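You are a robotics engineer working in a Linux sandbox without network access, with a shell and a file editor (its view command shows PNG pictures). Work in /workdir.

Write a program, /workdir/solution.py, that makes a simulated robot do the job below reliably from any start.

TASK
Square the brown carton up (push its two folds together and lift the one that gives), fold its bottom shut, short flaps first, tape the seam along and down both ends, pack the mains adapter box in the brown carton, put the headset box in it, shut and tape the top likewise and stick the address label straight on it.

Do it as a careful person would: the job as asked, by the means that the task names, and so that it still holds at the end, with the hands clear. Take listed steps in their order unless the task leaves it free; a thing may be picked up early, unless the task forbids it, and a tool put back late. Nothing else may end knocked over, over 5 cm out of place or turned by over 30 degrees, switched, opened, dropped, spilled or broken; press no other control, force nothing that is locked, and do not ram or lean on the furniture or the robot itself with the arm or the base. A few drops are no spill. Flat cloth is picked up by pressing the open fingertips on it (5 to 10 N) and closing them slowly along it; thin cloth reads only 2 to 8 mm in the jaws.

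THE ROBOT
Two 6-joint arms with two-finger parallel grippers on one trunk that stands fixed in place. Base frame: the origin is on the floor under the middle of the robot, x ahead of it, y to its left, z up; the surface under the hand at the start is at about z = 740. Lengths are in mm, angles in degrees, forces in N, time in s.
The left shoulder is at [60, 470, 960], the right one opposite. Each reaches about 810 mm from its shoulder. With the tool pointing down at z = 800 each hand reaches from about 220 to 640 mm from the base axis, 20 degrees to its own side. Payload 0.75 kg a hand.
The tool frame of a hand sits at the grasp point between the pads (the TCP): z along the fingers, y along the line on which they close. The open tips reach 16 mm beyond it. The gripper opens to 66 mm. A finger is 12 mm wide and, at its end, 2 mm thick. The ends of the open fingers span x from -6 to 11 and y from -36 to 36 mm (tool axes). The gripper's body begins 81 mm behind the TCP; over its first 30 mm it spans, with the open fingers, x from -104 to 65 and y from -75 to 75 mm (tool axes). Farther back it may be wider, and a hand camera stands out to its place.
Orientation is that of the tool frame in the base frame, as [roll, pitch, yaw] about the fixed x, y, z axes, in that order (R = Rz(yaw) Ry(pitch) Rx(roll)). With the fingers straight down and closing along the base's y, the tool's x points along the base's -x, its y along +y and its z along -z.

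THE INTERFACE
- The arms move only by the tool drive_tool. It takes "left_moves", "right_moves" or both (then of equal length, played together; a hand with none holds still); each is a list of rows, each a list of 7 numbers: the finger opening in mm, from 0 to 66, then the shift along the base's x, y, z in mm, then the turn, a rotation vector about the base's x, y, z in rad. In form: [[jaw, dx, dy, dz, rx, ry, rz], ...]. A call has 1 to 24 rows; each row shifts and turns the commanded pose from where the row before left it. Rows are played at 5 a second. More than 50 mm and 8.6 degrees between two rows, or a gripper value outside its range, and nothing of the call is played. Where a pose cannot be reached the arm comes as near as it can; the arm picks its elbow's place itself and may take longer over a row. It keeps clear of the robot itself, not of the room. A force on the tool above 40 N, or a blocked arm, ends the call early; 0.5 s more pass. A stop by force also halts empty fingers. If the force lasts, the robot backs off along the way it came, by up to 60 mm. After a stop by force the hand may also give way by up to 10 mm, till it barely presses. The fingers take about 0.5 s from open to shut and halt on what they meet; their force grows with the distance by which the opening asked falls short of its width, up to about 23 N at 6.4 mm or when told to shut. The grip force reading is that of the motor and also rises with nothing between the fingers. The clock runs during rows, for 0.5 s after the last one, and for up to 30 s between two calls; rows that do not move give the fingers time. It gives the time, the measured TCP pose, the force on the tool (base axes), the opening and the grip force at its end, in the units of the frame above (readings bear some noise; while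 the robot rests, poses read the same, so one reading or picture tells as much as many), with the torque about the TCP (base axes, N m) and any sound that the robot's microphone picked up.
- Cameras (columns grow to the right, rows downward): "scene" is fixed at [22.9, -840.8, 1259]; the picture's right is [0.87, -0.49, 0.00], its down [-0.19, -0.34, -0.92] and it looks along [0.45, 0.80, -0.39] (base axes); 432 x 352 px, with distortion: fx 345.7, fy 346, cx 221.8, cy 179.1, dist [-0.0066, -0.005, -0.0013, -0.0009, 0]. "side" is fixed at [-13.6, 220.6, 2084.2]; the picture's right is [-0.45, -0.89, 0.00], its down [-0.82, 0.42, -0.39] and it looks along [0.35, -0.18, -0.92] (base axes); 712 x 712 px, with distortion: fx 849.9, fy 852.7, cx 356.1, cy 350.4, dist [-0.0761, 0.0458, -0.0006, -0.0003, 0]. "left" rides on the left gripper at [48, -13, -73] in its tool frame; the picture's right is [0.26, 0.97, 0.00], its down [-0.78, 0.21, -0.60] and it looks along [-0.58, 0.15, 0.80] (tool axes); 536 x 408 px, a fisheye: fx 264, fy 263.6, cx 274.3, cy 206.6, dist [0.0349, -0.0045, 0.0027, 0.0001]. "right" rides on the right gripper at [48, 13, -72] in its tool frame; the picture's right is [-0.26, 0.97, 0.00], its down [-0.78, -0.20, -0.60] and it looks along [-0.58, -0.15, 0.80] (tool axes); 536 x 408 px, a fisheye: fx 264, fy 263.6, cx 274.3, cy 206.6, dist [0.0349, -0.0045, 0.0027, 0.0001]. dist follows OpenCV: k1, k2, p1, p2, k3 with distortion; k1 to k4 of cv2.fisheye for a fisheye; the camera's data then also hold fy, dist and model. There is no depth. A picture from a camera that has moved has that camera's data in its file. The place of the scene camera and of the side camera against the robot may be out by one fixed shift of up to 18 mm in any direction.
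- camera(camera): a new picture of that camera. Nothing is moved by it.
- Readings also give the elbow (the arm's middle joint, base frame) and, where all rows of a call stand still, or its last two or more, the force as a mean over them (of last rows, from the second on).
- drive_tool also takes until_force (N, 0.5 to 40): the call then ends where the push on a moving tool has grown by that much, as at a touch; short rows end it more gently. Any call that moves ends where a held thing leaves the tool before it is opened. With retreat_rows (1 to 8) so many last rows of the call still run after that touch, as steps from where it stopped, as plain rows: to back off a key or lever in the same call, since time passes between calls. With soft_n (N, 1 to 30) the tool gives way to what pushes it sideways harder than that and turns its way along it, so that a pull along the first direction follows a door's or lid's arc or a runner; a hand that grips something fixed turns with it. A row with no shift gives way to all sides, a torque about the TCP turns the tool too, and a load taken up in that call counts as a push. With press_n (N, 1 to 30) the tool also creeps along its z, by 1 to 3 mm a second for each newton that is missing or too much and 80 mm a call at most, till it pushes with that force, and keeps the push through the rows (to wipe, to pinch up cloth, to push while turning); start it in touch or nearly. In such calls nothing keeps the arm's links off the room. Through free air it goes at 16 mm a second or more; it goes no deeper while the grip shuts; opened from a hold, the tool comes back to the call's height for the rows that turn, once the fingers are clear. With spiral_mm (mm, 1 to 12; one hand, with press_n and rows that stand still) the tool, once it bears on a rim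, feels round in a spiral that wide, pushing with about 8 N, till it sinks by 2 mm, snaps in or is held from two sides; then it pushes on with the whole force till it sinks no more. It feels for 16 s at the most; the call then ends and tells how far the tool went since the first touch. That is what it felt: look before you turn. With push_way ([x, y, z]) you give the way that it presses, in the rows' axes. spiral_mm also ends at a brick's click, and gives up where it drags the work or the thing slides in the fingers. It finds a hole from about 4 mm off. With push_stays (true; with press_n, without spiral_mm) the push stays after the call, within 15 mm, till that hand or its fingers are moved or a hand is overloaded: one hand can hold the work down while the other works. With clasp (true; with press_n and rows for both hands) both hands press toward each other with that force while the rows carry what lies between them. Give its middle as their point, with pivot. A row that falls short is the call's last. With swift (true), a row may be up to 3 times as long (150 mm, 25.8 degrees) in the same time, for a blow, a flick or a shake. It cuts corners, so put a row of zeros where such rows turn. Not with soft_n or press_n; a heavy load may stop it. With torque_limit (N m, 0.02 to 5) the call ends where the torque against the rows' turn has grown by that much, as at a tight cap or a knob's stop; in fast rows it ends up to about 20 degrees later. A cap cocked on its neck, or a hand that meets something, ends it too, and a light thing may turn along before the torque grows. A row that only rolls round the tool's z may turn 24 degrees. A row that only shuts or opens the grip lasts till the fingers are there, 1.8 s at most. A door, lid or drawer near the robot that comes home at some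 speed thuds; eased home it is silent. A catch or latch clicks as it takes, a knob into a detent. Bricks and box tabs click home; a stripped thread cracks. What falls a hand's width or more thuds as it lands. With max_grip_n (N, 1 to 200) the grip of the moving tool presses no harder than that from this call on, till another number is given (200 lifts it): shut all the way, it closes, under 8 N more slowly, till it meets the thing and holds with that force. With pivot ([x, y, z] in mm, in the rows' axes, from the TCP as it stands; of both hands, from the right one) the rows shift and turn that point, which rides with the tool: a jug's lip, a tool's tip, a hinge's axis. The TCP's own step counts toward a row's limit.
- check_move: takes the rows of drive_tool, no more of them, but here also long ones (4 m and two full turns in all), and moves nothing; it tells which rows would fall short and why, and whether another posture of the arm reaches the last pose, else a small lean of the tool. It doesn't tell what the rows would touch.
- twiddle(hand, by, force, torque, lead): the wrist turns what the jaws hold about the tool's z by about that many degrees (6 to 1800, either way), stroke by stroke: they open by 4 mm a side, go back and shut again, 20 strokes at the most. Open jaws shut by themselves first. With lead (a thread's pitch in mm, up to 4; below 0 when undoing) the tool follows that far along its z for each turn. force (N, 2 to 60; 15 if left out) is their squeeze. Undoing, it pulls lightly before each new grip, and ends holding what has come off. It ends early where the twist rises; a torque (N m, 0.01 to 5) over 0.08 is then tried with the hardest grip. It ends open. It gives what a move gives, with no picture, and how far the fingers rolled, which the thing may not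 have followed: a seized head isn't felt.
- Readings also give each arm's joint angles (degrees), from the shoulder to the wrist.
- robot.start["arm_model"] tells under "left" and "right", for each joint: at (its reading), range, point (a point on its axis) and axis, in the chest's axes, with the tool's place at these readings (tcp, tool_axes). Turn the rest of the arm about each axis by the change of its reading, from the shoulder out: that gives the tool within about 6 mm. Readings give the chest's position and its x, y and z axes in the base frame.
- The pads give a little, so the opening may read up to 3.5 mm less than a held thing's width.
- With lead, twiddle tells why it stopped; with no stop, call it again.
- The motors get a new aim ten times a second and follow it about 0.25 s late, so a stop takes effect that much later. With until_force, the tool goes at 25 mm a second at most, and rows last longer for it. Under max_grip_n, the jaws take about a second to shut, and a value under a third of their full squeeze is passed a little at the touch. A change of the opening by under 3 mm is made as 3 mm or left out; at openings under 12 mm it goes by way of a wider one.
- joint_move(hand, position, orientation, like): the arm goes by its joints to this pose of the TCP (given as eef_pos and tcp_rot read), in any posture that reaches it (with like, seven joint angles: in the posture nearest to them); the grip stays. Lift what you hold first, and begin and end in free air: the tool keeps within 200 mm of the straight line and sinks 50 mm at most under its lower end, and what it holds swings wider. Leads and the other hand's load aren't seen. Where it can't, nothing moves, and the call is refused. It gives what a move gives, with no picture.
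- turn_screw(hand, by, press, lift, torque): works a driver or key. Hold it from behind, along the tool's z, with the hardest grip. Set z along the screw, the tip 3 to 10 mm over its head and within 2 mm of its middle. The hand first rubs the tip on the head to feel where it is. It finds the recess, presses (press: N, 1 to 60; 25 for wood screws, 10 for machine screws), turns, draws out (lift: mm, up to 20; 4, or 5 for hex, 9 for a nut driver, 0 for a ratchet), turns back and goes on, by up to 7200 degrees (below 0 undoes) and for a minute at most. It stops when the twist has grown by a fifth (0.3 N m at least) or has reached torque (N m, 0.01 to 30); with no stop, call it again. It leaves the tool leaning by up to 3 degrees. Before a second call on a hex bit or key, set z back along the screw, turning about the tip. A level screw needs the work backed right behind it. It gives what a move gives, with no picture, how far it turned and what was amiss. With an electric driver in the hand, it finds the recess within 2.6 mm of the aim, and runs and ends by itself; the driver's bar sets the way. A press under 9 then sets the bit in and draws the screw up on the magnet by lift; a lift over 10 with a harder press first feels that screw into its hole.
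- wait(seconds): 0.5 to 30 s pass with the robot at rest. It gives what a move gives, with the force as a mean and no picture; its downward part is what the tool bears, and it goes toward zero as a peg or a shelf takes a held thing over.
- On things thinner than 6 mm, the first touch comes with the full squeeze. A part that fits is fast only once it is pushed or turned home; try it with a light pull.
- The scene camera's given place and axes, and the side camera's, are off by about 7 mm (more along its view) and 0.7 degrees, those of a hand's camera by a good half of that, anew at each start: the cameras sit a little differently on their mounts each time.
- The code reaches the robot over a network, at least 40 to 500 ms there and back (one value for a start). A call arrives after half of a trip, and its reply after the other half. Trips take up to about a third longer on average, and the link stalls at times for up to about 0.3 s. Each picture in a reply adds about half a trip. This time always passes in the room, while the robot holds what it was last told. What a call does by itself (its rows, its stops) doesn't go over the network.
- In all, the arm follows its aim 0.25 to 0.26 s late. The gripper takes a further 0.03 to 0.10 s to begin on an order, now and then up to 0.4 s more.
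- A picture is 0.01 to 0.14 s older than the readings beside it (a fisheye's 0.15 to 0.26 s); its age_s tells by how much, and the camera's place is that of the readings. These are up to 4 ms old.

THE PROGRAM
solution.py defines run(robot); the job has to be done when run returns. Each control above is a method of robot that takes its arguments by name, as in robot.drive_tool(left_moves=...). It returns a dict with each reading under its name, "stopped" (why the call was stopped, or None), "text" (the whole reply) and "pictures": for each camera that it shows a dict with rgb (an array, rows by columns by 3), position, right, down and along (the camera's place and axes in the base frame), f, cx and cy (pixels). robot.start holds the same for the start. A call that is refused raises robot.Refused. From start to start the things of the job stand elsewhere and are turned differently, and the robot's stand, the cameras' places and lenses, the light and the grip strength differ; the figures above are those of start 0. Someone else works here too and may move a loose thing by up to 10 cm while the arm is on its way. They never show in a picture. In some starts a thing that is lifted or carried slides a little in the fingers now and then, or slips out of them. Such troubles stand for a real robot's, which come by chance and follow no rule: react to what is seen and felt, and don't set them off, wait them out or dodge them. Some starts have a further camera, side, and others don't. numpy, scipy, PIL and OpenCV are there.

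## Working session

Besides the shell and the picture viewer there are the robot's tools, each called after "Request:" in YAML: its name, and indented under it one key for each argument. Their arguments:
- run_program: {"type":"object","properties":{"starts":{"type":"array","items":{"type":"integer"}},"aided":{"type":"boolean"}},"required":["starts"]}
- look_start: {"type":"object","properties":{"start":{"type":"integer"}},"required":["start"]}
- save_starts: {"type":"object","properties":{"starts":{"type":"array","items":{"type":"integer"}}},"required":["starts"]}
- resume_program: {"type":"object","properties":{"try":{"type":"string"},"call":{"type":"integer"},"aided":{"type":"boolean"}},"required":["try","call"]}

Start 0 reads:
time_s: 0.0
left_eef_pos: [370.3, 193.5, 1017.1]
left_tcp_rot: [179.2, -0.9, 179.9]
left_ft_force: [0.7, -0.1, 0.8]
left_torque: [0.05, 0.01, -0.02]
left_finger_gap: 66.1
left_grip_force: 0.1
left_joint angles: [41.6, 12.0, 0.0, 82.6, 0.1, 86.6, 41.5]
left_elbow: [149.8, 389.9, 1241.0]
right_eef_pos: [333.3, -115.6, 991.9]
right_tcp_rot: [-179.0, -0.8, -179.8]
right_ft_force: [-1.2, 0.0, 0.2]
right_torque: [-0.01, -0.01, -0.01]
right_finger_gap: 66.1
right_grip_force: 0.1
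right_joint angles: [52.4, 19.0, 0.0, 77.2, 0.0, 85.1, 52.1]
right_elbow: [154.0, -348.1, 1223.9]
chest position: [0.0, -0.1, 960.0]
chest axes: [[1.0, 0.0, 0.0], [0.0, 1.0, 0.0], [0.0, 0.0, 1.0]]
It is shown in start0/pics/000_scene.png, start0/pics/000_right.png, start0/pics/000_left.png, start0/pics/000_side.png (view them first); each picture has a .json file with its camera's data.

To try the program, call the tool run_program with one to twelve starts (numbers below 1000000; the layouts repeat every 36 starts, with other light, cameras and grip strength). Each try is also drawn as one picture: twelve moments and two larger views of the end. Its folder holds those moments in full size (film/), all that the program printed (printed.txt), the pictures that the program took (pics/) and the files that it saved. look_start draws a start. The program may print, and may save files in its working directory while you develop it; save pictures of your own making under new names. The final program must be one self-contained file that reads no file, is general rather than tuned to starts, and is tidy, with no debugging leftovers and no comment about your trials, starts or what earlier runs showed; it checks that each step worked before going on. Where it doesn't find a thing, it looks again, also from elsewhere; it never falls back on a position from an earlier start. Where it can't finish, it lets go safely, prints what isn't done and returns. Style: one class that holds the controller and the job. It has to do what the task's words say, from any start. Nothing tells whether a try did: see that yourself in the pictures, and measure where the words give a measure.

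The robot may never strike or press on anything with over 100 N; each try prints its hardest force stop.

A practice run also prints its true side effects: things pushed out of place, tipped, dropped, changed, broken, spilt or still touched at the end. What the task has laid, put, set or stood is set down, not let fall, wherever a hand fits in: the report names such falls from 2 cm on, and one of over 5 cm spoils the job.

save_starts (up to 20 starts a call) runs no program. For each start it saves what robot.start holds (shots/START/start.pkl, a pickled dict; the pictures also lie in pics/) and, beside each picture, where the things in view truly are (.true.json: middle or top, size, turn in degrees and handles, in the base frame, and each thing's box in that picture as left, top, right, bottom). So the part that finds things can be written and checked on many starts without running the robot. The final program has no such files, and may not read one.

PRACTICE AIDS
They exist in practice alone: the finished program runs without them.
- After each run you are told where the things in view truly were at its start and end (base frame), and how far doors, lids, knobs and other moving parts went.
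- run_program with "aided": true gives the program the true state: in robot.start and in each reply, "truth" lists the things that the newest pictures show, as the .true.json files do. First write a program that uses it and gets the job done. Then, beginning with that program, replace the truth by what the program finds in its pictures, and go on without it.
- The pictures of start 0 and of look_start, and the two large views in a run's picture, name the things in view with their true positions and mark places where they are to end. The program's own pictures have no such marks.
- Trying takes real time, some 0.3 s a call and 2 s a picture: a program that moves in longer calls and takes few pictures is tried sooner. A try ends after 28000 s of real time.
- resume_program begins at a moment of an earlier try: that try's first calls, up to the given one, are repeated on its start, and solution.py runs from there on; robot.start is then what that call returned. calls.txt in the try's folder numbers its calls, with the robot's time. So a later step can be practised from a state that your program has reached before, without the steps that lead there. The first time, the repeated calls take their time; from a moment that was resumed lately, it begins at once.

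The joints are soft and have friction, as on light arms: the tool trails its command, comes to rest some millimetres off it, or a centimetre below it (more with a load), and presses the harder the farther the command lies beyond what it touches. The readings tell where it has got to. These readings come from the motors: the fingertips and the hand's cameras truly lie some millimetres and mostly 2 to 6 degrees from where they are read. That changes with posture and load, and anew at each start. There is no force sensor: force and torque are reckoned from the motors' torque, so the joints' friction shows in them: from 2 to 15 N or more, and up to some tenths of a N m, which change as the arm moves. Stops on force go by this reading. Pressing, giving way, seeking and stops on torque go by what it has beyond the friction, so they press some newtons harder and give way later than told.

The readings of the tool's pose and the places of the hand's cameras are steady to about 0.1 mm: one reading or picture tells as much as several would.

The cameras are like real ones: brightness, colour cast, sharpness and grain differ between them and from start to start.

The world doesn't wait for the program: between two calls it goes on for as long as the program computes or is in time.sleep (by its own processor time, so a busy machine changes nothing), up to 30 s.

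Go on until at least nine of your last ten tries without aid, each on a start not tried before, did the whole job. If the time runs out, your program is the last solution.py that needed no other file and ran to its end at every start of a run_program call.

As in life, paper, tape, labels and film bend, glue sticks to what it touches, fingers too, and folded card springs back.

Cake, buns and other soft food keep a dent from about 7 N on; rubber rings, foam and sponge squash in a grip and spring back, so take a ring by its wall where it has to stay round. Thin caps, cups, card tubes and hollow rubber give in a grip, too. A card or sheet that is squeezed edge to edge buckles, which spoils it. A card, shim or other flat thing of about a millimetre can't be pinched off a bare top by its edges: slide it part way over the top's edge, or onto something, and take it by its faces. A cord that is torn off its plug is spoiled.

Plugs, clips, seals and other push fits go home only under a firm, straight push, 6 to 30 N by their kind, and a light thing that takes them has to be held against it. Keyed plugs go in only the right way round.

```bash
cd /workdir; ls -laR . | head -100; nproc; free -g; python3 -V; pip list 2>/dev/null
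```

```text
.:
total 16
drwxr-xr-x  4 agent agent 4096 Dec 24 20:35 .
drwxr-xr-x 22 root  root  4096 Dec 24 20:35 ..
drwxr-xr-x  2 agent agent 4096 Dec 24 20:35 pics
drwxr-xr-x  3 agent agent 4096 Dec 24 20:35 start0

./pics:
total 8
drwxr-xr-x 2 agent agent 4096 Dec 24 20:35 .
drwxr-xr-x 4 agent agent 4096 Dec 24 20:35 ..

./start0:
total 12
drwxr-xr-x 3 agent agent 4096 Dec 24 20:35 .
drwxr-xr-x 4 agent agent 4096 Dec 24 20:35 ..
drwxr-xr-x 2 agent agent 4096 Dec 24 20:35 pics

./start0/pics:
total 1480
drwxr-xr-x 2 agent agent   4096 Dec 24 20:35 .
drwxr-xr-x 3 agent agent   4096 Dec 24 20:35 ..
-rw-r--r-- 1 agent agent    270 Jan  1  1970 000_left.json
-rw-r--r-- 1 agent agent 278287 Jan  1  1970 000_left.png
-rw-r--r-- 1 agent agent    272 Jan  1  1970 000_right.json
-rw-r--r-- 1 agent agent 279191 Jan  1  1970 000_right.png
-rw-r--r-- 1 agent agent    271 Jan  1  1970 000_scene.json
-rw-r--r-- 1 agent agent 248841 Jan  1  1970 000_scene.png
-rw-r--r-- 1 agent agent    277 Jan  1  1970 000_side.json
-rw-r--r-- 1 agent agent 676098 Jan  1  1970 000_side.png
2
               total        used        free      shared  buff/cache   available
Mem:               3           0           3           0           0           3
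Swap:              0           0           0
Python 3.13.15
```

View /workdir/start0/pics/000_scene.png

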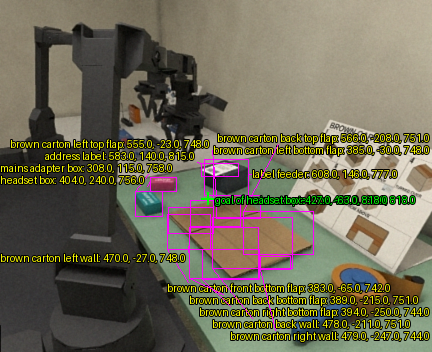

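View /workdir/start0/pics/000_side.png

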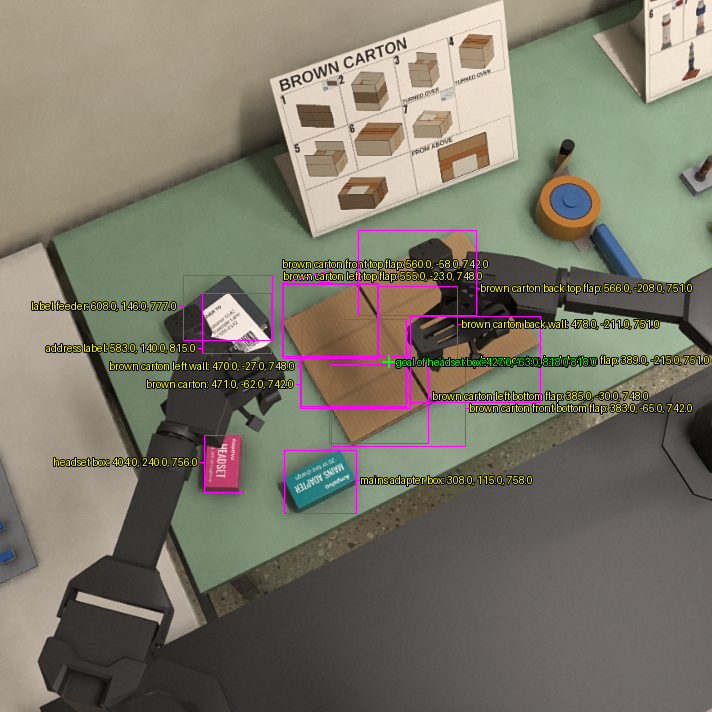

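View /workdir/start0/pics/000_left.png

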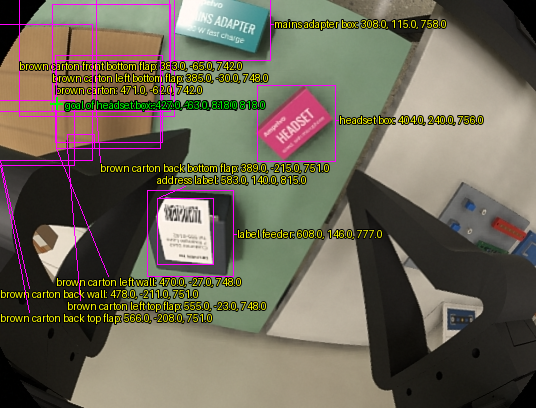

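View /workdir/start0/pics/000_right.png

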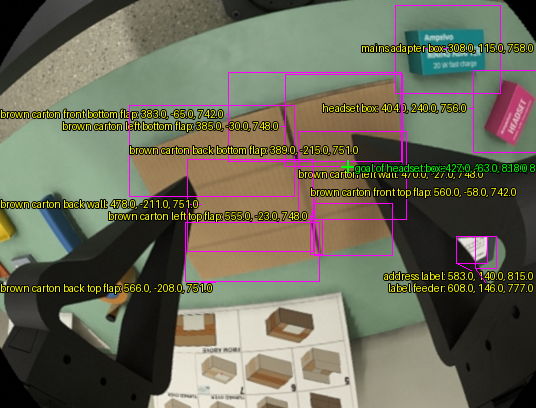

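Request:
save_starts:
  starts: [0,1,2,3,4,5,6,7,8,9,10,11,12,13,14,15,16,17,18,19]

```text
shots/0: start.pkl, pics/000_scene.true.json, pics/000_right.true.json, pics/000_left.true.json, pics/000_side.true.json
shots/1: start.pkl, pics/000_scene.true.json, pics/000_right.true.json, pics/000_left.true.json, pics/000_side.true.json
shots/2: start.pkl, pics/000_scene.true.json, pics/000_right.true.json, pics/000_left.true.json, pics/000_side.true.json
shots/3: start.pkl, pics/000_scene.true.json, pics/000_right.true.json, pics/000_left.true.json, pics/000_side.true.json
shots/4: start.pkl, pics/000_scene.true.json, pics/000_right.true.json, pics/000_left.true.json, pics/000_side.true.json
shots/5: start.pkl, pics/000_scene.true.json, pics/000_right.true.json, pics/000_left.true.json, pics/000_side.true.json
shots/6: start.pkl, pics/000_scene.true.json, pics/000_right.true.json, pics/000_left.true.json, pics/000_side.true.json
shots/7: start.pkl, pics/000_scene.true.json, pics/000_right.true.json, pics/000_left.true.json, pics/000_side.true.json
shots/8: start.pkl, pics/000_scene.true.json, pics/000_right.true.json, pics/000_left.true.json, pics/000_side.true.json
shots/9: start.pkl, pics/000_scene.true.json, pics/000_right.true.json, pics/000_left.true.json, pics/000_side.true.json
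shots/10: start.pkl, pics/000_scene.true.json, pics/000_right.true.json, pics/000_left.true.json, pics/000_side.true.json
shots/11: start.pkl, pics/000_scene.true.json, pics/000_right.true.json, pics/000_left.true.json, pics/000_side.true.json
shots/12: start.pkl, pics/000_scene.true.json, pics/000_right.true.json, pics/000_left.true.json, pics/000_side.true.json
shots/13: start.pkl, pics/000_scene.true.json, pics/000_right.true.json, pics/000_left.true.json, pics/000_side.true.json
shots/14: start.pkl, pics/000_scene.true.json, pics/000_right.true.json, pics/000_left.true.json, pics/000_side.true.json
shots/15: start.pkl, pics/000_scene.true.json, pics/000_right.true.json, pics/000_left.true.json, pics/000_side.true.json
shots/16: start.pkl, pics/000_scene.true.json, pics/000_right.true.json, pics/000_left.true.json, pics/000_side.true.json
shots/17: start.pkl, pics/000_scene.true.json, pics/000_right.true.json, pics/000_left.true.json, pics/000_side.true.json
shots/18: start.pkl, pics/000_scene.true.json, pics/000_right.true.json, pics/000_left.true.json, pics/000_side.true.json
shots/19: start.pkl, pics/000_scene.true.json, pics/000_right.true.json, pics/000_left.true.json, pics/000_side.true.json
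```

```bash
cd /workdir; cat start0/pics/*.json; python3 -c "
import numpy, scipy, PIL, cv2; print(numpy.__version__, scipy.__version__, PIL.__version__, cv2.__version__)"; python3 -c "import matplotlib; print(matplotlib.__version__)"; python3 -c "import mujoco"; which gcc g++ cc
```

```text
{"position": [322.6, 180.9, 1089.6], "right": [-0.2537, 0.9672, 0.0166], "down": [0.7858, 0.196, 0.5867], "along": [0.5641, 0.162, -0.8097], "f": 264.0, "cx": 274.3, "cy": 206.6, "fy": 263.6, "dist": [0.0349, -0.0045, 0.0027, 0.0001], "model": "fisheye", "age_s": 0.234}{"position": [285.1, -101.5, 1064.4], "right": [0.2518, 0.9676, -0.0208], "down": [0.7843, -0.1915, 0.5901], "along": [0.567, -0.1649, -0.807], "f": 264.0, "cx": 274.3, "cy": 206.6, "fy": 263.6, "dist": [0.0349, -0.0045, 0.0027, 0.0001], "model": "fisheye", "age_s": 0.17}{"position": [22.9, -840.8, 1259.0], "right": [0.87, -0.493, 0.0], "down": [-0.1927, -0.34, -0.9205], "along": [0.4538, 0.8008, -0.3908], "f": 345.7, "cx": 221.8, "cy": 179.1, "fy": 346.0, "dist": [-0.0066, -0.005, -0.0013, -0.0009, 0], "model": "radial", "age_s": 0.071}{"position": [-13.6, 220.6, 2084.2], "right": [-0.4509, -0.8926, 0.0], "down": [-0.8225, 0.4155, -0.3884], "along": [0.3467, -0.1751, -0.9215], "f": 849.9, "cx": 356.1, "cy": 350.4, "fy": 852.7, "dist": [-0.0761, 0.0458, -0.0006, -0.0003, 0], "model": "radial", "age_s": 0.088}2.3.5 1.16.1 12.3.0 4.12.0Traceback (most recent call last):
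  File "<string>", line 1, in <module>
    import matplotlib; print(matplotlib.__version__)
    ^^^^^^^^^^^^^^^^^
ModuleNotFoundError: No module named 'matplotlib'
which: no gcc in (/usr/local/sbin:/usr/local/bin:/usr/sbin:/usr/bin:/sbin:/bin)
which: no g++ in (/usr/local/sbin:/usr/local/bin:/usr/sbin:/usr/bin:/sbin:/bin)
which: no cc in (/usr/local/sbin:/usr/local/bin:/usr/sbin:/usr/bin:/sbin:/bin)
```

Request:
save_starts:
  starts: [20,21,22,23,24,25,26,27,28,29,30,31,32,33,34,35]

```text
shots/20: start.pkl, pics/000_scene.true.json, pics/000_right.true.json, pics/000_left.true.json, pics/000_side.true.json
shots/21: start.pkl, pics/000_scene.true.json, pics/000_right.true.json, pics/000_left.true.json, pics/000_side.true.json
shots/22: start.pkl, pics/000_scene.true.json, pics/000_right.true.json, pics/000_left.true.json, pics/000_side.true.json
shots/23: start.pkl, pics/000_scene.true.json, pics/000_right.true.json, pics/000_left.true.json, pics/000_side.true.json
shots/24: start.pkl, pics/000_scene.true.json, pics/000_right.true.json, pics/000_left.true.json, pics/000_side.true.json
shots/25: start.pkl, pics/000_scene.true.json, pics/000_right.true.json, pics/000_left.true.json, pics/000_side.true.json
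shots/26: start.pkl, pics/000_scene.true.json, pics/000_right.true.json, pics/000_left.true.json, pics/000_side.true.json
shots/27: start.pkl, pics/000_scene.true.json, pics/000_right.true.json, pics/000_left.true.json, pics/000_side.true.json
shots/28: start.pkl, pics/000_scene.true.json, pics/000_right.true.json, pics/000_left.true.json, pics/000_side.true.json
shots/29: start.pkl, pics/000_scene.true.json, pics/000_right.true.json, pics/000_left.true.json, pics/000_side.true.json
shots/30: start.pkl, pics/000_scene.true.json, pics/000_right.true.json, pics/000_left.true.json, pics/000_side.true.json
shots/31: start.pkl, pics/000_scene.true.json, pics/000_right.true.json, pics/000_left.true.json, pics/000_side.true.json
shots/32: start.pkl, pics/000_scene.true.json, pics/000_right.true.json, pics/000_left.true.json, pics/000_side.true.json
shots/33: start.pkl, pics/000_scene.true.json, pics/000_right.true.json, pics/000_left.true.json, pics/000_side.true.json
shots/34: start.pkl, pics/000_scene.true.json, pics/000_right.true.json, pics/000_left.true.json, pics/000_side.true.json
shots/35: start.pkl, pics/000_scene.true.json, pics/000_right.true.json, pics/000_left.true.json, pics/000_side.true.json
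```

```bash
cd /workdir; ls -R shots/0; python3 -c "
import pickle,json
d=pickle.load(open('shots/0/start.pkl','rb'))
for k,v in d.items():
    if k=='pictures':
        for c,p in v.items(): print(c,{a:(b if a!='rgb' else b.shape) for a,b in p.items()})
    else: print(k,':',v)
"; cat shots/0/pics/000_side.true.json
```

```text
shots/0:
pics
start.pkl

shots/0/pics:
000_left.json
000_left.png
000_left.true.json
000_right.json
000_right.png
000_right.true.json
000_scene.json
000_scene.png
000_scene.true.json
000_side.json
000_side.png
000_side.true.json
stopped : None
text : time_s: 0.0
left_eef_pos: [370.3, 193.5, 1017.1]
left_tcp_rot: [179.2, -0.9, 179.9]
left_ft_force: [0.7, -0.1, 0.8]
left_torque: [0.05, 0.01, -0.02]
left_finger_gap: 66.1
left_grip_force: 0.1
left_joint angles: [41.6, 12.0, 0.0, 82.6, 0.1, 86.6, 41.5]
left_elbow: [149.8, 389.9, 1241.0]
right_eef_pos: [333.3, -115.6, 991.9]
right_tcp_rot: [-179.0, -0.8, -179.8]
right_ft_force: [-1.2, 0.0, 0.2]
right_torque: [-0.01, -0.01, -0.01]
right_finger_gap: 66.1
right_grip_force: 0.1
right_joint angles: [52.4, 19.0, 0.0, 77.2, 0.0, 85.1, 52.1]
right_elbow: [154.0, -348.1, 1223.9]
chest position: [0.0, -0.1, 960.0]
chest axes: [[1.0, 0.0, 0.0], [0.0, 1.0, 0.0], [0.0, 0.0, 1.0]]
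time_s : 0.0
left_eef_pos : [370.3, 193.5, 1017.1]
left_tcp_rot : [179.2, -0.9, 179.9]
left_ft_force : [0.7, -0.1, 0.8]
left_torque : [0.05, 0.01, -0.02]
left_finger_gap : 66.1
left_grip_force : 0.1
left_joint angles : [41.6, 12.0, 0.0, 82.6, 0.1, 86.6, 41.5]
left_elbow : [149.8, 389.9, 1241.0]
right_eef_pos : [333.3, -115.6, 991.9]
right_tcp_rot : [-179.0, -0.8, -179.8]
right_ft_force : [-1.2, 0.0, 0.2]
right_torque : [-0.01, -0.01, -0.01]
right_finger_gap : 66.1
right_grip_force : 0.1
right_joint angles : [52.4, 19.0, 0.0, 77.2, 0.0, 85.1, 52.1]
right_elbow : [154.0, -348.1, 1223.9]
chest position : [0.0, -0.1, 960.0]
chest axes : [[1.0, 0.0, 0.0], [0.0, 1.0, 0.0], [0.0, 0.0, 1.0]]
scene {'position': array([  22.9, -840.8, 1259. ]), 'right': array([ 0.87 , -0.493,  0.   ]), 'down': array([-0.1927, -0.34  , -0.9205]), 'along': array([ 0.4538,  0.8008, -0.3908]), 'f': 345.7, 'cx': 221.8, 'cy': 179.1, 'fy': 346.0, 'dist': array([-0.0066, -0.005 , -0.0013, -0.0009,  0.    ]), 'model': 'radial', 'age_s': 0.071, 'rgb': (352, 432, 3)}
right {'position': array([ 285.1, -101.5, 1064.4]), 'right': array([ 0.2518,  0.9676, -0.0208]), 'down': array([ 0.7843, -0.1915,  0.5901]), 'along': array([ 0.567 , -0.1649, -0.807 ]), 'f': 264.0, 'cx': 274.3, 'cy': 206.6, 'fy': 263.6, 'dist': array([ 0.0349, -0.0045,  0.0027,  0.0001]), 'model': 'fisheye', 'age_s': 0.17, 'rgb': (408, 536, 3)}
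left {'position': array([ 322.6,  180.9, 1089.6]), 'right': array([-0.2537,  0.9672,  0.0166]), 'down': array([0.7858, 0.196 , 0.5867]), 'along': array([ 0.5641,  0.162 , -0.8097]), 'f': 264.0, 'cx': 274.3, 'cy': 206.6, 'fy': 263.6, 'dist': array([ 0.0349, -0.0045,  0.0027,  0.0001]), 'model': 'fisheye', 'age_s': 0.234, 'rgb': (408, 536, 3)}
side {'position': array([ -13.6,  220.6, 2084.2]), 'right': array([-0.4509, -0.8926,  0.    ]), 'down': array([-0.8225,  0.4155, -0.3884]), 'along': array([ 0.3467, -0.1751, -0.9215]), 'f': 849.9, 'cx': 356.1, 'cy': 350.4, 'fy': 852.7, 'dist': array([-0.0761,  0.0458, -0.0006, -0.0003,  0.    ]), 'model': 'radial', 'age_s': 0.088, 'rgb': (712, 712, 3)}
arm_model : {'left': {'at': [41.63, 12.04, 0.0, 82.62, 0.08, 86.58, 41.47], 'range': [[-175.0, 175.0], [-104.0, 70.0], [0.0, 0.0], [2.0, 178.0], [-175.0, 175.0], [-105.0, 126.0], [-175.0, 175.0]], 'point': [[60.0, 470.0, -48.0], [60.0, 470.0, 0.0], [60.0, 470.0, 0.0], [150.3, 389.7, 281.0], [299.3, 257.3, 264.8], [373.8, 191.1, 256.6], [372.0, 192.5, 151.9]], 'axis': [[0.0, 0.0, -1.0], [0.6644, 0.7474, 0.0], [0.0, 0.0, 0.0], [0.6644, 0.7474, 0.0], [-0.745, 0.6622, 0.0812], [0.6643, 0.7475, -0.0014], [0.0171, -0.0132, 0.9998]], 'slides': [False, False, False, False, False, False, False], 'tcp': [370.4, 193.7, 56.9], 'tool_axes': [[-0.9999, 0.0019, 0.0163], [0.0021, 0.9999, 0.0132], [-0.0163, 0.0132, -0.9998]]}, 'right': {'at': [52.39, 19.0, 0.0, 77.23, 0.0, 85.08, 52.1], 'range': [[-175.0, 175.0], [-104.0, 70.0], [0.0, 0.0], [2.0, 178.0], [-175.0, 175.0], [-105.0, 126.0], [-175.0, 175.0]], 'point': [[60.0, -470.0, -48.1], [60.0, -470.0, 0.0], [60.0, -470.0, 0.0], [154.0, -348.0, 264.3], [275.3, -190.5, 242.6], [336.0, -111.8, 231.7], [334.5, -113.7, 127.0]], 'axis': [[0.0, 0.0, 1.0], [-0.7922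, 0.6103, 0.0], [0.0, 0.0, 0.0], [-0.7922, 0.6103, 0.0], [0.6067, 0.7875, -0.1085], [-0.7921, 0.6103, 0.0], [-0.014, -0.0181, -0.9997]], 'slides': [False, False, False, False, False, False, False], 'tcp': [333.3, -115.4, 32.0], 'tool_axes': [[-0.9999, -0.0042, 0.0132], [-0.0044, 0.9998, -0.018], [-0.0132, -0.0181, -0.9998]]}}
{"time_s": 0.0, "things": [{"name": "brown carton", "centre": [471.0, -62.0, 742.0], "size": [220.0, 101.0, 4.0], "yaw": -88.0, "tilt": 0, "foot_top_z": [740.0, 743.0], "box": [300, 356, 410, 408]}, {"name": "mains adapter box", "centre": [308.0, 115.0, 758.0], "size": [100.0, 54.0, 36.0], "yaw": 91.0, "tilt": 0, "foot_top_z": [740.0, 776.0], "box": [284, 450, 356, 513]}, {"name": "brown carton inside", "top": [427.0, -63.0, 818.0], "size": [208.0, 138.0], "yaw": -88.0}, {"name": "headset box", "centre": [404.0, 240.0, 756.0], "size": [85.0, 52.0, 32.0], "yaw": 153.0, "tilt": 0, "foot_top_z": [740.0, 772.0], "box": [204, 435, 243, 492]}, {"name": "address label", "centre": [583.0, 140.0, 815.0], "size": [76.0, 114.0, 0.0], "yaw": -76.0, "tilt": 0, "foot_top_z": [814.0, 816.0], "box": [202, 293, 271, 353]}, {"name": "brown carton front bottom flap", "centre": [383.0, -65.0, 742.0], "handles": [[351.0, -31.0, 742.0]], "moves": "turns", "axis": [-0.04, 1.0, 0.0], "pivot": [421.0, -64.0, 742.0], "now": 0.0, "shut_open": [90.0, 0.0], "box": [331, 365, 465, 446]}, {"name": "brown carton left bottom flap", "centre": [385.0, -30.0, 748.0], "handles": [[356.0, -55.0, 749.0]], "moves": "turns", "axis": [0.04, -1.0, 0.03], "pivot": [423.0, -28.0, 748.0], "now": 0.0, "shut_open": [90.0, 0.0], "box": [329, 364, 428, 443]}, {"name": "brown carton back bottom flap", "centre": [389.0, -215.0, 751.0], "handles": [[361.0, -252.0, 751.0]], "moves": "turns", "axis": [0.04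, -1.0, 0.0], "pivot": [427.0, -213.0, 751.0], "now": 0.0, "shut_open": [90.0, 0.0], "box": [410, 316, 540, 402]}, {"name": "brown carton right bottom flap", "centre": [394.0, -250.0, 744.0], "handles": [[363.0, -227.0, 744.0]], "moves": "turns", "axis": [-0.04, 1.0, -0.03], "pivot": [432.0, -248.0, 744.0], "now": -0.0, "shut_open": [90.0, 0.0]}, {"name": "brown carton left wall", "centre": [470.0, -27.0, 748.0], "moves": "turns", "axis": [-1.0, -0.04, 0.0], "pivot": [473.0, -101.0, 749.0], "now": 2.0, "shut_open": [90.0, 0.0], "box": [301, 319, 406, 406]}, {"name": "brown carton back wall", "centre": [478.0, -211.0, 751.0], "moves": "turns", "axis": [-1.0, -0.04, 0.0], "pivot": [482.0, -321.0, 749.0], "now": 178.0, "shut_open": [90.0, 0.0], "box": [377, 286, 457, 365]}, {"name": "brown carton right wall", "centre": [479.0, -247.0, 744.0], "moves": "turns", "axis": [-1.0, -0.04, 0.0], "pivot": [476.0, -172.0, 743.0], "now": 2.0, "shut_open": [90.0, 0.0]}, {"name": "brown carton left top flap", "centre": [555.0, -23.0, 748.0], "handles": [[585.0, -22.0, 748.0]], "moves": "turns", "axis": [-0.04, 1.0, -0.03], "pivot": [517.0, -25.0, 748.0], "now": 0.0, "shut_open": [90.0, 0.0], "box": [283, 284, 377, 358]}, {"name": "brown carton front top flap", "centre": [560.0, -58.0, 742.0], "handles": [[590.0, -57.0, 742.0]], "moves": "turns", "axis": [0.04, -1.0, 0.0], "pivot": [522.0, -60.0, 742.0], "now": 0.0, "shut_open": [90.0, 0.0], "box": [282, 283, 378, 356]}, {"name": "label feeder", "centre": [608.0, 146.0, 777.0], "size": [120.0, 118.0, 75.0], "yaw": -76.0, "tilt": 0, "foot_top_z": [740.0, 815.0], "box": [183, 275, 272, 340]}, {"name": "brown carton back top flap", "centre": [566.0, -208.0, 751.0], "handles": [[596.0, -207.0, 751.0]], "moves": "turns", "axis": [-0.04, 1.0,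 0.0], "pivot": [528.0, -209.0, 751.0], "now": 0.0, "shut_open": [90.0, 0.0], "box": [358, 230, 476, 315]}]}
```

```bash
cd /workdir; mkdir -p tools view; cat > tools/lib0.py <<'E'
import pickle,json,glob,os,numpy as np,cv2
from PIL import Image, ImageDraw
def load(s): return pickle.load(open(f'/workdir/shots/{s}/start.pkl','rb'))
def truth(s):
    T={}
    for f in glob.glob(f'/workdir/shots/{s}/pics/*.true.json'):
        for t in json.load(open(f))['things']: T[t['name']]=t
    return T
def sheet(ims,cols,path,labels=None):
    h=max(i.shape[0] for i in ims); w=max(i.shape[1] for i in ims)
    rows=(len(ims)+cols-1)//cols
    S=np.zeros((rows*h,cols*w,3),np.uint8)
    for k,i in enumerate(ims):
        i=np.ascontiguousarray(i[...,:3]).copy()
        if labels: cv2.putText(i,str(labels[k]),(4,16),cv2.FONT_HERSHEY_SIMPLEX,0.55,(255,255,0),2)
        S[k//cols*h:k//cols*h+i.shape[0],k%cols*w:k%cols*w+i.shape[1]]=i
    Image.fromarray(S).save(path)
E
python3 -c "
import sys; sys.path.insert(0,'tools')
from lib0 import *
for s in range(36):
    T=truth(s); d=load(s)
    print(s,list(d['pictures']), d['left_eef_pos'],d['right_eef_pos'], d['chest position'])
    for n,t in T.items():
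        if 'size' in t: print('    ',n,t.get('centre',t.get('top')),t['size'],t['yaw'],t.get('foot_top_z'))
" | head -150
```

```text
0 ['scene', 'right', 'left', 'side'] [370.3, 193.5, 1017.1] [333.3, -115.6, 991.9] [0.0, -0.1, 960.0]
     brown carton [471.0, -62.0, 742.0] [220.0, 101.0, 4.0] -88.0 [740.0, 743.0]
     mains adapter box [308.0, 115.0, 758.0] [100.0, 54.0, 36.0] 91.0 [740.0, 776.0]
     brown carton inside [427.0, -63.0, 818.0] [208.0, 138.0] -88.0 None
     headset box [404.0, 240.0, 756.0] [85.0, 52.0, 32.0] 153.0 [740.0, 772.0]
     address label [583.0, 140.0, 815.0] [76.0, 114.0, 0.0] -76.0 [814.0, 816.0]
     label feeder [608.0, 146.0, 777.0] [120.0, 118.0, 75.0] -76.0 [740.0, 815.0]
1 ['scene', 'right', 'left', 'side'] [413.3, 226.8, 969.3] [330.1, -125.0, 1008.1] [0.0, 0.1, 960.1]
     brown carton [390.0, -88.0, 742.0] [220.0, 101.0, 4.0] -81.0 [740.0, 743.0]
     mains adapter box [279.0, 239.0, 758.0] [100.0, 54.0, 36.0] 77.0 [740.0, 776.0]
     brown carton inside [346.0, -95.0, 818.0] [208.0, 138.0] -81.0 None
     headset box [273.0, 106.0, 756.0] [85.0, 52.0, 32.0] 67.0 [740.0, 772.0]
     address label [481.0, 205.0, 815.0] [76.0, 114.0, 0.0] -90.0 [814.0, 816.0]
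     label feeder [507.0, 205.0, 777.0] [120.0, 118.0, 75.0] -90.0 [740.0, 815.0]
2 ['scene', 'right', 'left', 'side'] [352.2, 7.1, 977.4] [410.9, -341.8, 1004.1] [0.0, -0.1, 960.0]
     brown carton [318.0, -258.0, 742.0] [220.0, 101.0, 4.0] -81.0 [740.0, 743.0]
     mains adapter box [375.0, 17.0, 758.0] [100.0, 54.0, 36.0] -13.0 [740.0, 776.0]
     brown carton inside [274.0, -265.0, 818.0] [208.0, 138.0] -81.0 None
     headset box [279.0, 167.0, 756.0] [85.0, 52.0, 32.0] 136.0 [740.0, 772.0]
     address label [496.0, 68.0, 815.0] [76.0, 114.0, 0.0] -108.0 [814.0, 816.0]
     label feeder [521.0, 60.0, 777.0] [120.0, 118.0, 75.0] -108.0 [740.0, 815.0]
     leaflet [701.0, -319.0, 873.0] [420.0, 193.0, 265.0] -85.0 [740.0, 1005.0]
     blue tape gun [404.0, -627.0, 769.0] [307.0, 125.0, 58.0] -10.0 [740.0, 798.0]
3 ['scene', 'right', 'left', 'side'] [313.5, 164.2, 1046.0] [378.6, -175.1, 1000.3] [0.1, 0.0, 959.8]
     brown carton [470.0, -78.0, 742.0] [220.0, 101.0, 4.0] -99.0 [740.0, 743.0]
     mains adapter box [380.0, 133.0, 758.0] [100.0, 54.0, 36.0] 77.0 [740.0, 776.0]
     brown carton inside [426.0, -71.0, 818.0] [208.0, 138.0] -99.0 None
     headset box [471.0, 111.0, 756.0] [85.0, 52.0, 32.0] -105.0 [740.0, 772.0]
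     address label [622.0, 145.0, 815.0] [76.0, 114.0, 0.0] -128.0 [814.0, 816.0]
     label feeder [642.0, 129.0, 777.0] [120.0, 118.0, 75.0] -128.0 [740.0, 815.0]
     blue tape gun [590.0, -476.0, 769.0] [307.0, 125.0, 58.0] -6.0 [740.0, 798.0]
4 ['scene', 'right', 'left', 'side'] [412.9, 270.2, 990.8] [274.0, -89.4, 1052.4] [-0.2, -0.1, 960.0]
     brown carton [366.0, -37.0, 742.0] [220.0, 101.0, 4.0] -67.0 [740.0, 743.0]
     mains adapter box [305.0, 196.0, 758.0] [100.0, 54.0, 36.0] 89.0 [740.0, 776.0]
     brown carton inside [325.0, -55.0, 818.0] [208.0, 138.0] -67.0 None
     headset box [404.0, 156.0, 756.0] [85.0, 52.0, 32.0] -2.0 [740.0, 772.0]
     address label [592.0, 200.0, 815.0] [76.0, 114.0, 0.0] -55.0 [814.0, 816.0]
     label feeder [613.0, 215.0, 777.0] [120.0, 118.0, 75.0] -55.0 [740.0, 815.0]
5 ['scene', 'right', 'left', 'side'] [355.5, 310.3, 1004.3] [348.0, -52.6, 1018.4] [-0.2, -0.1, 959.9]
     brown carton [431.0, 9.0, 742.0] [220.0, 101.0, 4.0] -100.0 [740.0, 743.0]
     mains adapter box [254.0, 137.0, 758.0] [100.0, 54.0, 36.0] 49.0 [740.0, 776.0]
     brown carton inside [387.0, 17.0, 818.0] [208.0, 138.0] -100.0 None
     headset box [270.0, 258.0, 756.0] [85.0, 52.0, 32.0] 178.0 [740.0, 772.0]
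     address label [538.0, 208.0, 815.0] [76.0, 114.0, 0.0] -76.0 [814.0, 816.0]
     label feeder [563.0, 214.0, 777.0] [120.0, 118.0, 75.0] -76.0 [740.0, 815.0]
     leaflet [735.0, -126.0, 873.0] [420.0, 193.0, 265.0] -89.0 [740.0, 1005.0]
6 ['scene', 'right', 'left', 'side'] [355.8, 218.6, 1055.1] [338.3, -99.5, 997.2] [0.0, 0.1, 959.9]
     brown carton [446.0, -60.0, 742.0] [220.0, 101.0, 4.0] -84.0 [740.0, 743.0]
     mains adapter box [309.0, 222.0, 758.0] [100.0, 54.0, 36.0] -129.0 [740.0, 776.0]
     brown carton inside [401.0, -65.0, 818.0] [208.0, 138.0] -84.0 None
     headset box [339.0, 109.0, 756.0] [85.0, 52.0, 32.0] 15.0 [740.0, 772.0]
     address label [471.0, 153.0, 815.0] [76.0, 114.0, 0.0] -108.0 [814.0, 816.0]
     label feeder [495.0, 145.0, 777.0] [120.0, 118.0, 75.0] -108.0 [740.0, 815.0]
7 ['scene', 'right', 'left', 'side'] [276.9, 83.6, 1062.2] [378.0, -176.4, 972.4] [0.1, -0.2, 959.8]
     brown carton [414.0, -141.0, 742.0] [220.0, 101.0, 4.0] -81.0 [740.0, 743.0]
     mains adapter box [332.0, 82.0, 758.0] [100.0, 54.0, 36.0] -77.0 [740.0, 776.0]
     brown carton inside [370.0, -148.0, 818.0] [208.0, 138.0] -81.0 None
     headset box [430.0, 125.0, 756.0] [85.0, 52.0, 32.0] 1.0 [740.0, 772.0]
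     address label [555.0, 114.0, 815.0] [76.0, 114.0, 0.0] -121.0 [814.0, 816.0]
     label feeder [577.0, 101.0, 777.0] [120.0, 118.0, 75.0] -121.0 [740.0, 815.0]
     leaflet [794.0, -178.0, 873.0] [420.0, 193.0, 265.0] -94.0 [740.0, 1005.0]
8 ['scene', 'right', 'left', 'side'] [355.5, 219.8, 1063.7] [343.9, -76.2, 1025.0] [0.1, -0.1, 960.1]
     brown carton [305.0, -71.0, 742.0] [220.0, 101.0, 4.0] -88.0 [740.0, 743.0]
     mains adapter box [255.0, 135.0, 758.0] [100.0, 54.0, 36.0] 106.0 [740.0, 776.0]
     brown carton inside [261.0, -72.0, 818.0] [208.0, 138.0] -88.0 None
     headset box [452.0, 126.0, 756.0] [85.0, 52.0, 32.0] 28.0 [740.0, 772.0]
     address label [389.0, 295.0, 815.0] [76.0, 114.0, 0.0] -79.0 [814.0, 816.0]
     label feeder [414.0, 300.0, 777.0] [120.0, 118.0, 75.0] -79.0 [740.0, 815.0]
     leaflet [669.0, -32.0, 873.0] [420.0, 193.0, 265.0] -74.0 [740.0, 1005.0]
9 ['scene', 'right', 'left', 'side'] [284.9, 48.0, 1070.9] [415.2, -309.3, 1019.7] [-0.1, 0.2, 960.1]
     brown carton [492.0, -193.0, 742.0] [220.0, 101.0, 4.0] -80.0 [740.0, 743.0]
     mains adapter box [487.0, 9.0, 758.0] [100.0, 54.0, 36.0] 175.0 [740.0, 776.0]
     brown carton inside [448.0, -201.0, 818.0] [208.0, 138.0] -80.0 None
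     headset box [435.0, 109.0, 756.0] [85.0, 52.0, 32.0] -176.0 [740.0, 772.0]
     address label [578.0, 130.0, 815.0] [76.0, 114.0, 0.0] -78.0 [814.0, 816.0]
     blue tape gun [509.0, -589.0, 769.0] [307.0, 125.0, 58.0] 8.0 [740.0, 798.0]
     label feeder [604.0, 135.0, 777.0] [120.0, 118.0, 75.0] -78.0 [740.0, 815.0]
10 ['scene', 'right', 'left', 'side'] [347.3, 62.4, 990.9] [312.3, -165.9, 1044.8] [0.2, -0.0, 959.9]
     brown carton [371.0, -170.0, 742.0] [220.0, 101.0, 4.0] -86.0 [740.0, 743.0]
     mains adapter box [349.0, 14.0, 758.0] [100.0, 54.0, 36.0] -141.0 [740.0, 776.0]
     brown carton inside [327.0, -173.0, 818.0] [208.0, 138.0] -86.0 None
     headset box [493.0, 169.0, 756.0] [85.0, 52.0, 32.0] -84.0 [740.0, 772.0]
     address label [523.0, 10.0, 815.0] [76.0, 114.0, 0.0] -64.0 [814.0, 816.0]
     label feeder [546.0, 22.0, 777.0] [120.0, 118.0, 75.0] -64.0 [740.0, 815.0]
11 ['scene', 'right', 'left', 'side'] [421.3, 232.2, 1000.6] [386.6, -154.6, 973.7] [-0.1, 0.2, 959.7]
     brown carton [458.0, -62.0, 742.0] [220.0, 101.0, 4.0] -104.0 [740.0, 743.0]
     mains adapter box [365.0, 193.0, 758.0] [100.0, 54.0, 36.0] -94.0 [740.0, 776.0]
     brown carton inside [415.0, -51.0, 818.0] [208.0, 138.0] -104.0 None
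     headset box [477.0, 166.0, 756.0] [85.0, 52.0, 32.0] 45.0 [740.0, 772.0]
     address label [617.0, 112.0, 815.0] [76.0, 114.0, 0.0] -123.0 [814.0, 816.0]
     label feeder [639.0, 97.0, 777.0] [120.0, 118.0, 75.0] -123.0 [740.0, 815.0]
     leaflet [804.0, -248.0, 873.0] [420.0, 193.0, 265.0] -95.0 [740.0, 1005.0]
12 ['scene', 'right', 'left', 'side'] [284.7, 50.5, 1041.2] [485.3, -339.1, 978.2] [-0.0, 0.2, 959.9]
     brown carton [469.0, -239.0, 742.0] [220.0, 101.0, 4.0] -99.0 [740.0, 743.0]
     mains adapter box [393.0, 15.0, 758.0] [100.0, 54.0, 36.0] 46.0 [740.0, 776.0]
     brown carton inside [425.0, -232.0, 818.0] [208.0, 138.0] -99.0 None
     headset box [401.0, 141.0, 756.0] [85.0, 52.0, 32.0] 1.0 [740.0, 772.0]
     address label [528.0, 111.0, 815.0] [76.0, 114.0, 0.0] -96.0 [814.0, 816.0]
     leaflet [761.0, -268.0, 873.0] [420.0, 193.0, 265.0] -101.0 [740.0, 1005.0]
     blue tape gun [457.0, -643.0, 769.0] [307.0, 125.0, 58.0] -6.0 [740.0, 798.0]
     label feeder [554.0, 108.0, 777.0] [120.0, 118.0, 75.0] -96.0 [740.0, 815.0]
13 ['scene', 'right', 'left', 'side'] [343.7, 80.6, 1017.9] [367.6, -197.3, 1025.4] [-0.1, 0.0, 960.1]
     brown carton [355.0, -171.0, 742.0] [220.0, 101.0, 4.0] -92.0 [740.0, 743.0]
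     mains adapter box [336.0, 41.0, 758.0] [100.0, 54.0, 36.0] -72.0 [740.0, 776.0]
     brown carton inside [310.0, -170.0, 818.0] [208.0, 138.0] -92.0 None
     headset box [371.0, 210.0, 756.0] [85.0, 52.0, 32.0] -148.0 [740.0, 772.0]
     address label [516.0, 183.0, 815.0] [76.0, 114.0, 0.0] -112.0 [814.0, 816.0]
     label feeder [540.0, 173.0, 777.0] [120.0, 118.0, 75.0] -112.0 [740.0, 815.0]
     leaflet [696.0, -271.0, 873.0] [420.0, 193.0, 265.0] -87.0 [740.0, 1005.0]
14 ['scene', 'right', 'left', 'side'] [288.5, 14.6, 1055.2] [419.2, -412.0, 1037.3] [0.3, -0.3, 960.2]
     brown carton [335.0, -228.0, 742.0] [220.0, 101.0, 4.0] -102.0 [740.0, 743.0]
     mains adapter box [387.0, 124.0, 758.0] [100.0, 54.0, 36.0] -84.0 [740.0, 776.0]
     brown carton inside [292.0, -218.0, 818.0] [208.0, 138.0] -102.0 None
     headset box [270.0, 43.0, 756.0] [85.0, 52.0, 32.0] 168.0 [740.0, 772.0]
     address label [494.0, -21.0, 815.0] [76.0, 114.0, 0.0] -104.0 [814.0, 816.0]
     blue tape gun [392.0, -618.0, 769.0] [307.0, 125.0, 58.0] -15.0 [740.0, 798.0]
     label feeder [519.0, -28.0, 777.0] [120.0, 118.0, 75.0] -104.0 [740.0, 815.0]
     leaflet [740.0, -379.0, 873.0] [420.0, 193.0, 265.0] -98.0 [740.0, 1005.0]
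15 ['scene', 'right', 'left', 'side'] [335.2, 112.2, 1039.8] [316.6, -157.5, 1074.6] [0.2, -0.0, 960.1]
     brown carton [351.0, -134.0, 742.0] [220.0, 101.0, 4.0] -69.0 [740.0, 743.0]
     mains adapter box [376.0, 217.0, 758.0] [100.0, 54.0, 36.0] -15.0 [740.0, 776.0]
     brown carton inside [309.0, -150.0, 818.0] [208.0, 138.0] -69.0 None
     headset box [350.0, 107.0, 756.0] [85.0, 52.0, 32.0] -146.0 [740.0, 772.0]
     address label [551.0, 114.0, 815.0] [76.0, 114.0, 0.0] -60.0 [814.0, 816.0]
     label feeder [573.0, 127.0, 777.0] [120.0, 118.0, 75.0] -60.0 [740.0, 815.0]
16 ['scene', 'right', 'left', 'side'] [413.7, 335.4, 1050.1] [349.1, -43.5, 1002.1] [0.0, 0.1, 960.0]
     brown carton [309.0, 21.0, 742.0] [220.0, 101.0, 4.0] -74.0 [740.0, 743.0]
     mains adapter box [241.0, 276.0, 758.0] [100.0, 54.0, 36.0] 84.0 [740.0, 776.0]
     brown carton inside [266.0, 8.0, 818.0] [208.0, 138.0] -74.0 None
     headset box [364.0, 251.0, 756.0] [85.0, 52.0, 32.0] 112.0 [740.0, 772.0]
     address label [543.0, 176.0, 815.0] [76.0, 114.0, 0.0] -74.0 [814.0, 816.0]
     label feeder [568.0, 183.0, 777.0] [120.0, 118.0, 75.0] -74.0 [740.0, 815.0]
     blue tape gun [453.0, -348.0, 769.0] [307.0, 125.0, 58.0] 14.0 [740.0, 798.0]
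     leaflet [761.0, -22.0, 873.0] [420.0, 193.0, 265.0] -91.0 [740.0, 1005.0]
17 ['scene', 'right', 'left', 'side'] [421.8, 367.3, 1024.8] [286.0, -17.0, 946.0] [-0.0, 0.1, 960.0]
     brown carton [366.0, 0.0, 742.0] [220.0, 101.0, 4.0] -90.0 [740.0, 743.0]
     mains adapter box [370.0, 208.0, 758.0] [100.0, 54.0, 36.0] -178.0 [740.0, 776.0]
     brown carton inside [321.0, 0.0, 818.0] [208.0, 138.0] -90.0 None
     headset box [370.0, 327.0, 756.0] [85.0, 52.0, 32.0] 116.0 [740.0, 772.0]
     address label [481.0, 255.0, 815.0] [76.0, 114.0, 0.0] -90.0 [814.0, 816.0]
     label feeder [507.0, 255.0, 777.0] [120.0, 118.0, 75.0] -90.0 [740.0, 815.0]
     blue tape gun [400.0, -411.0, 769.0] [307.0, 125.0, 58.0] 10.0 [740.0, 798.0]
18 ['scene', 'right', 'left', 'side'] [363.6, 206.3, 1034.0] [281.2, -62.6, 1032.2] [0.1, -0.1, 960.1]
     brown carton [424.0, -53.0, 742.0] [220.0, 101.0, 4.0] -64.0 [740.0, 743.0]
     mains adapter box [366.0, 177.0, 758.0] [100.0, 54.0, 36.0] -180.0 [740.0, 776.0]
     brown carton inside [383.0, -73.0, 818.0] [208.0, 138.0] -64.0 None
     headset box [507.0, 167.0, 756.0] [85.0, 52.0, 32.0] 37.0 [740.0, 772.0]
     address label [628.0, 218.0, 815.0] [76.0, 114.0, 0.0] -101.0 [814.0, 816.0]
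     label feeder [654.0, 213.0, 777.0] [120.0, 118.0, 75.0] -101.0 [740.0, 815.0]
19 ['scene', 'right', 'left', 'side'] [263.2, 121.6, 1074.7] [379.1, -172.5, 971.9] [0.0, -0.1, 959.7]Exception ignored on flushing sys.stdout:
BrokenPipeError: [Errno 32] Broken pipe
```

```bash
cd /workdir; python3 -c "
from PIL import Image
im=Image.open('shots/0/pics/000_side.png'); im.crop((250,0,712,320)).resize((1617,1120),Image.LANCZOS).save('view/a.png')
"
```

```text
(no output)
```

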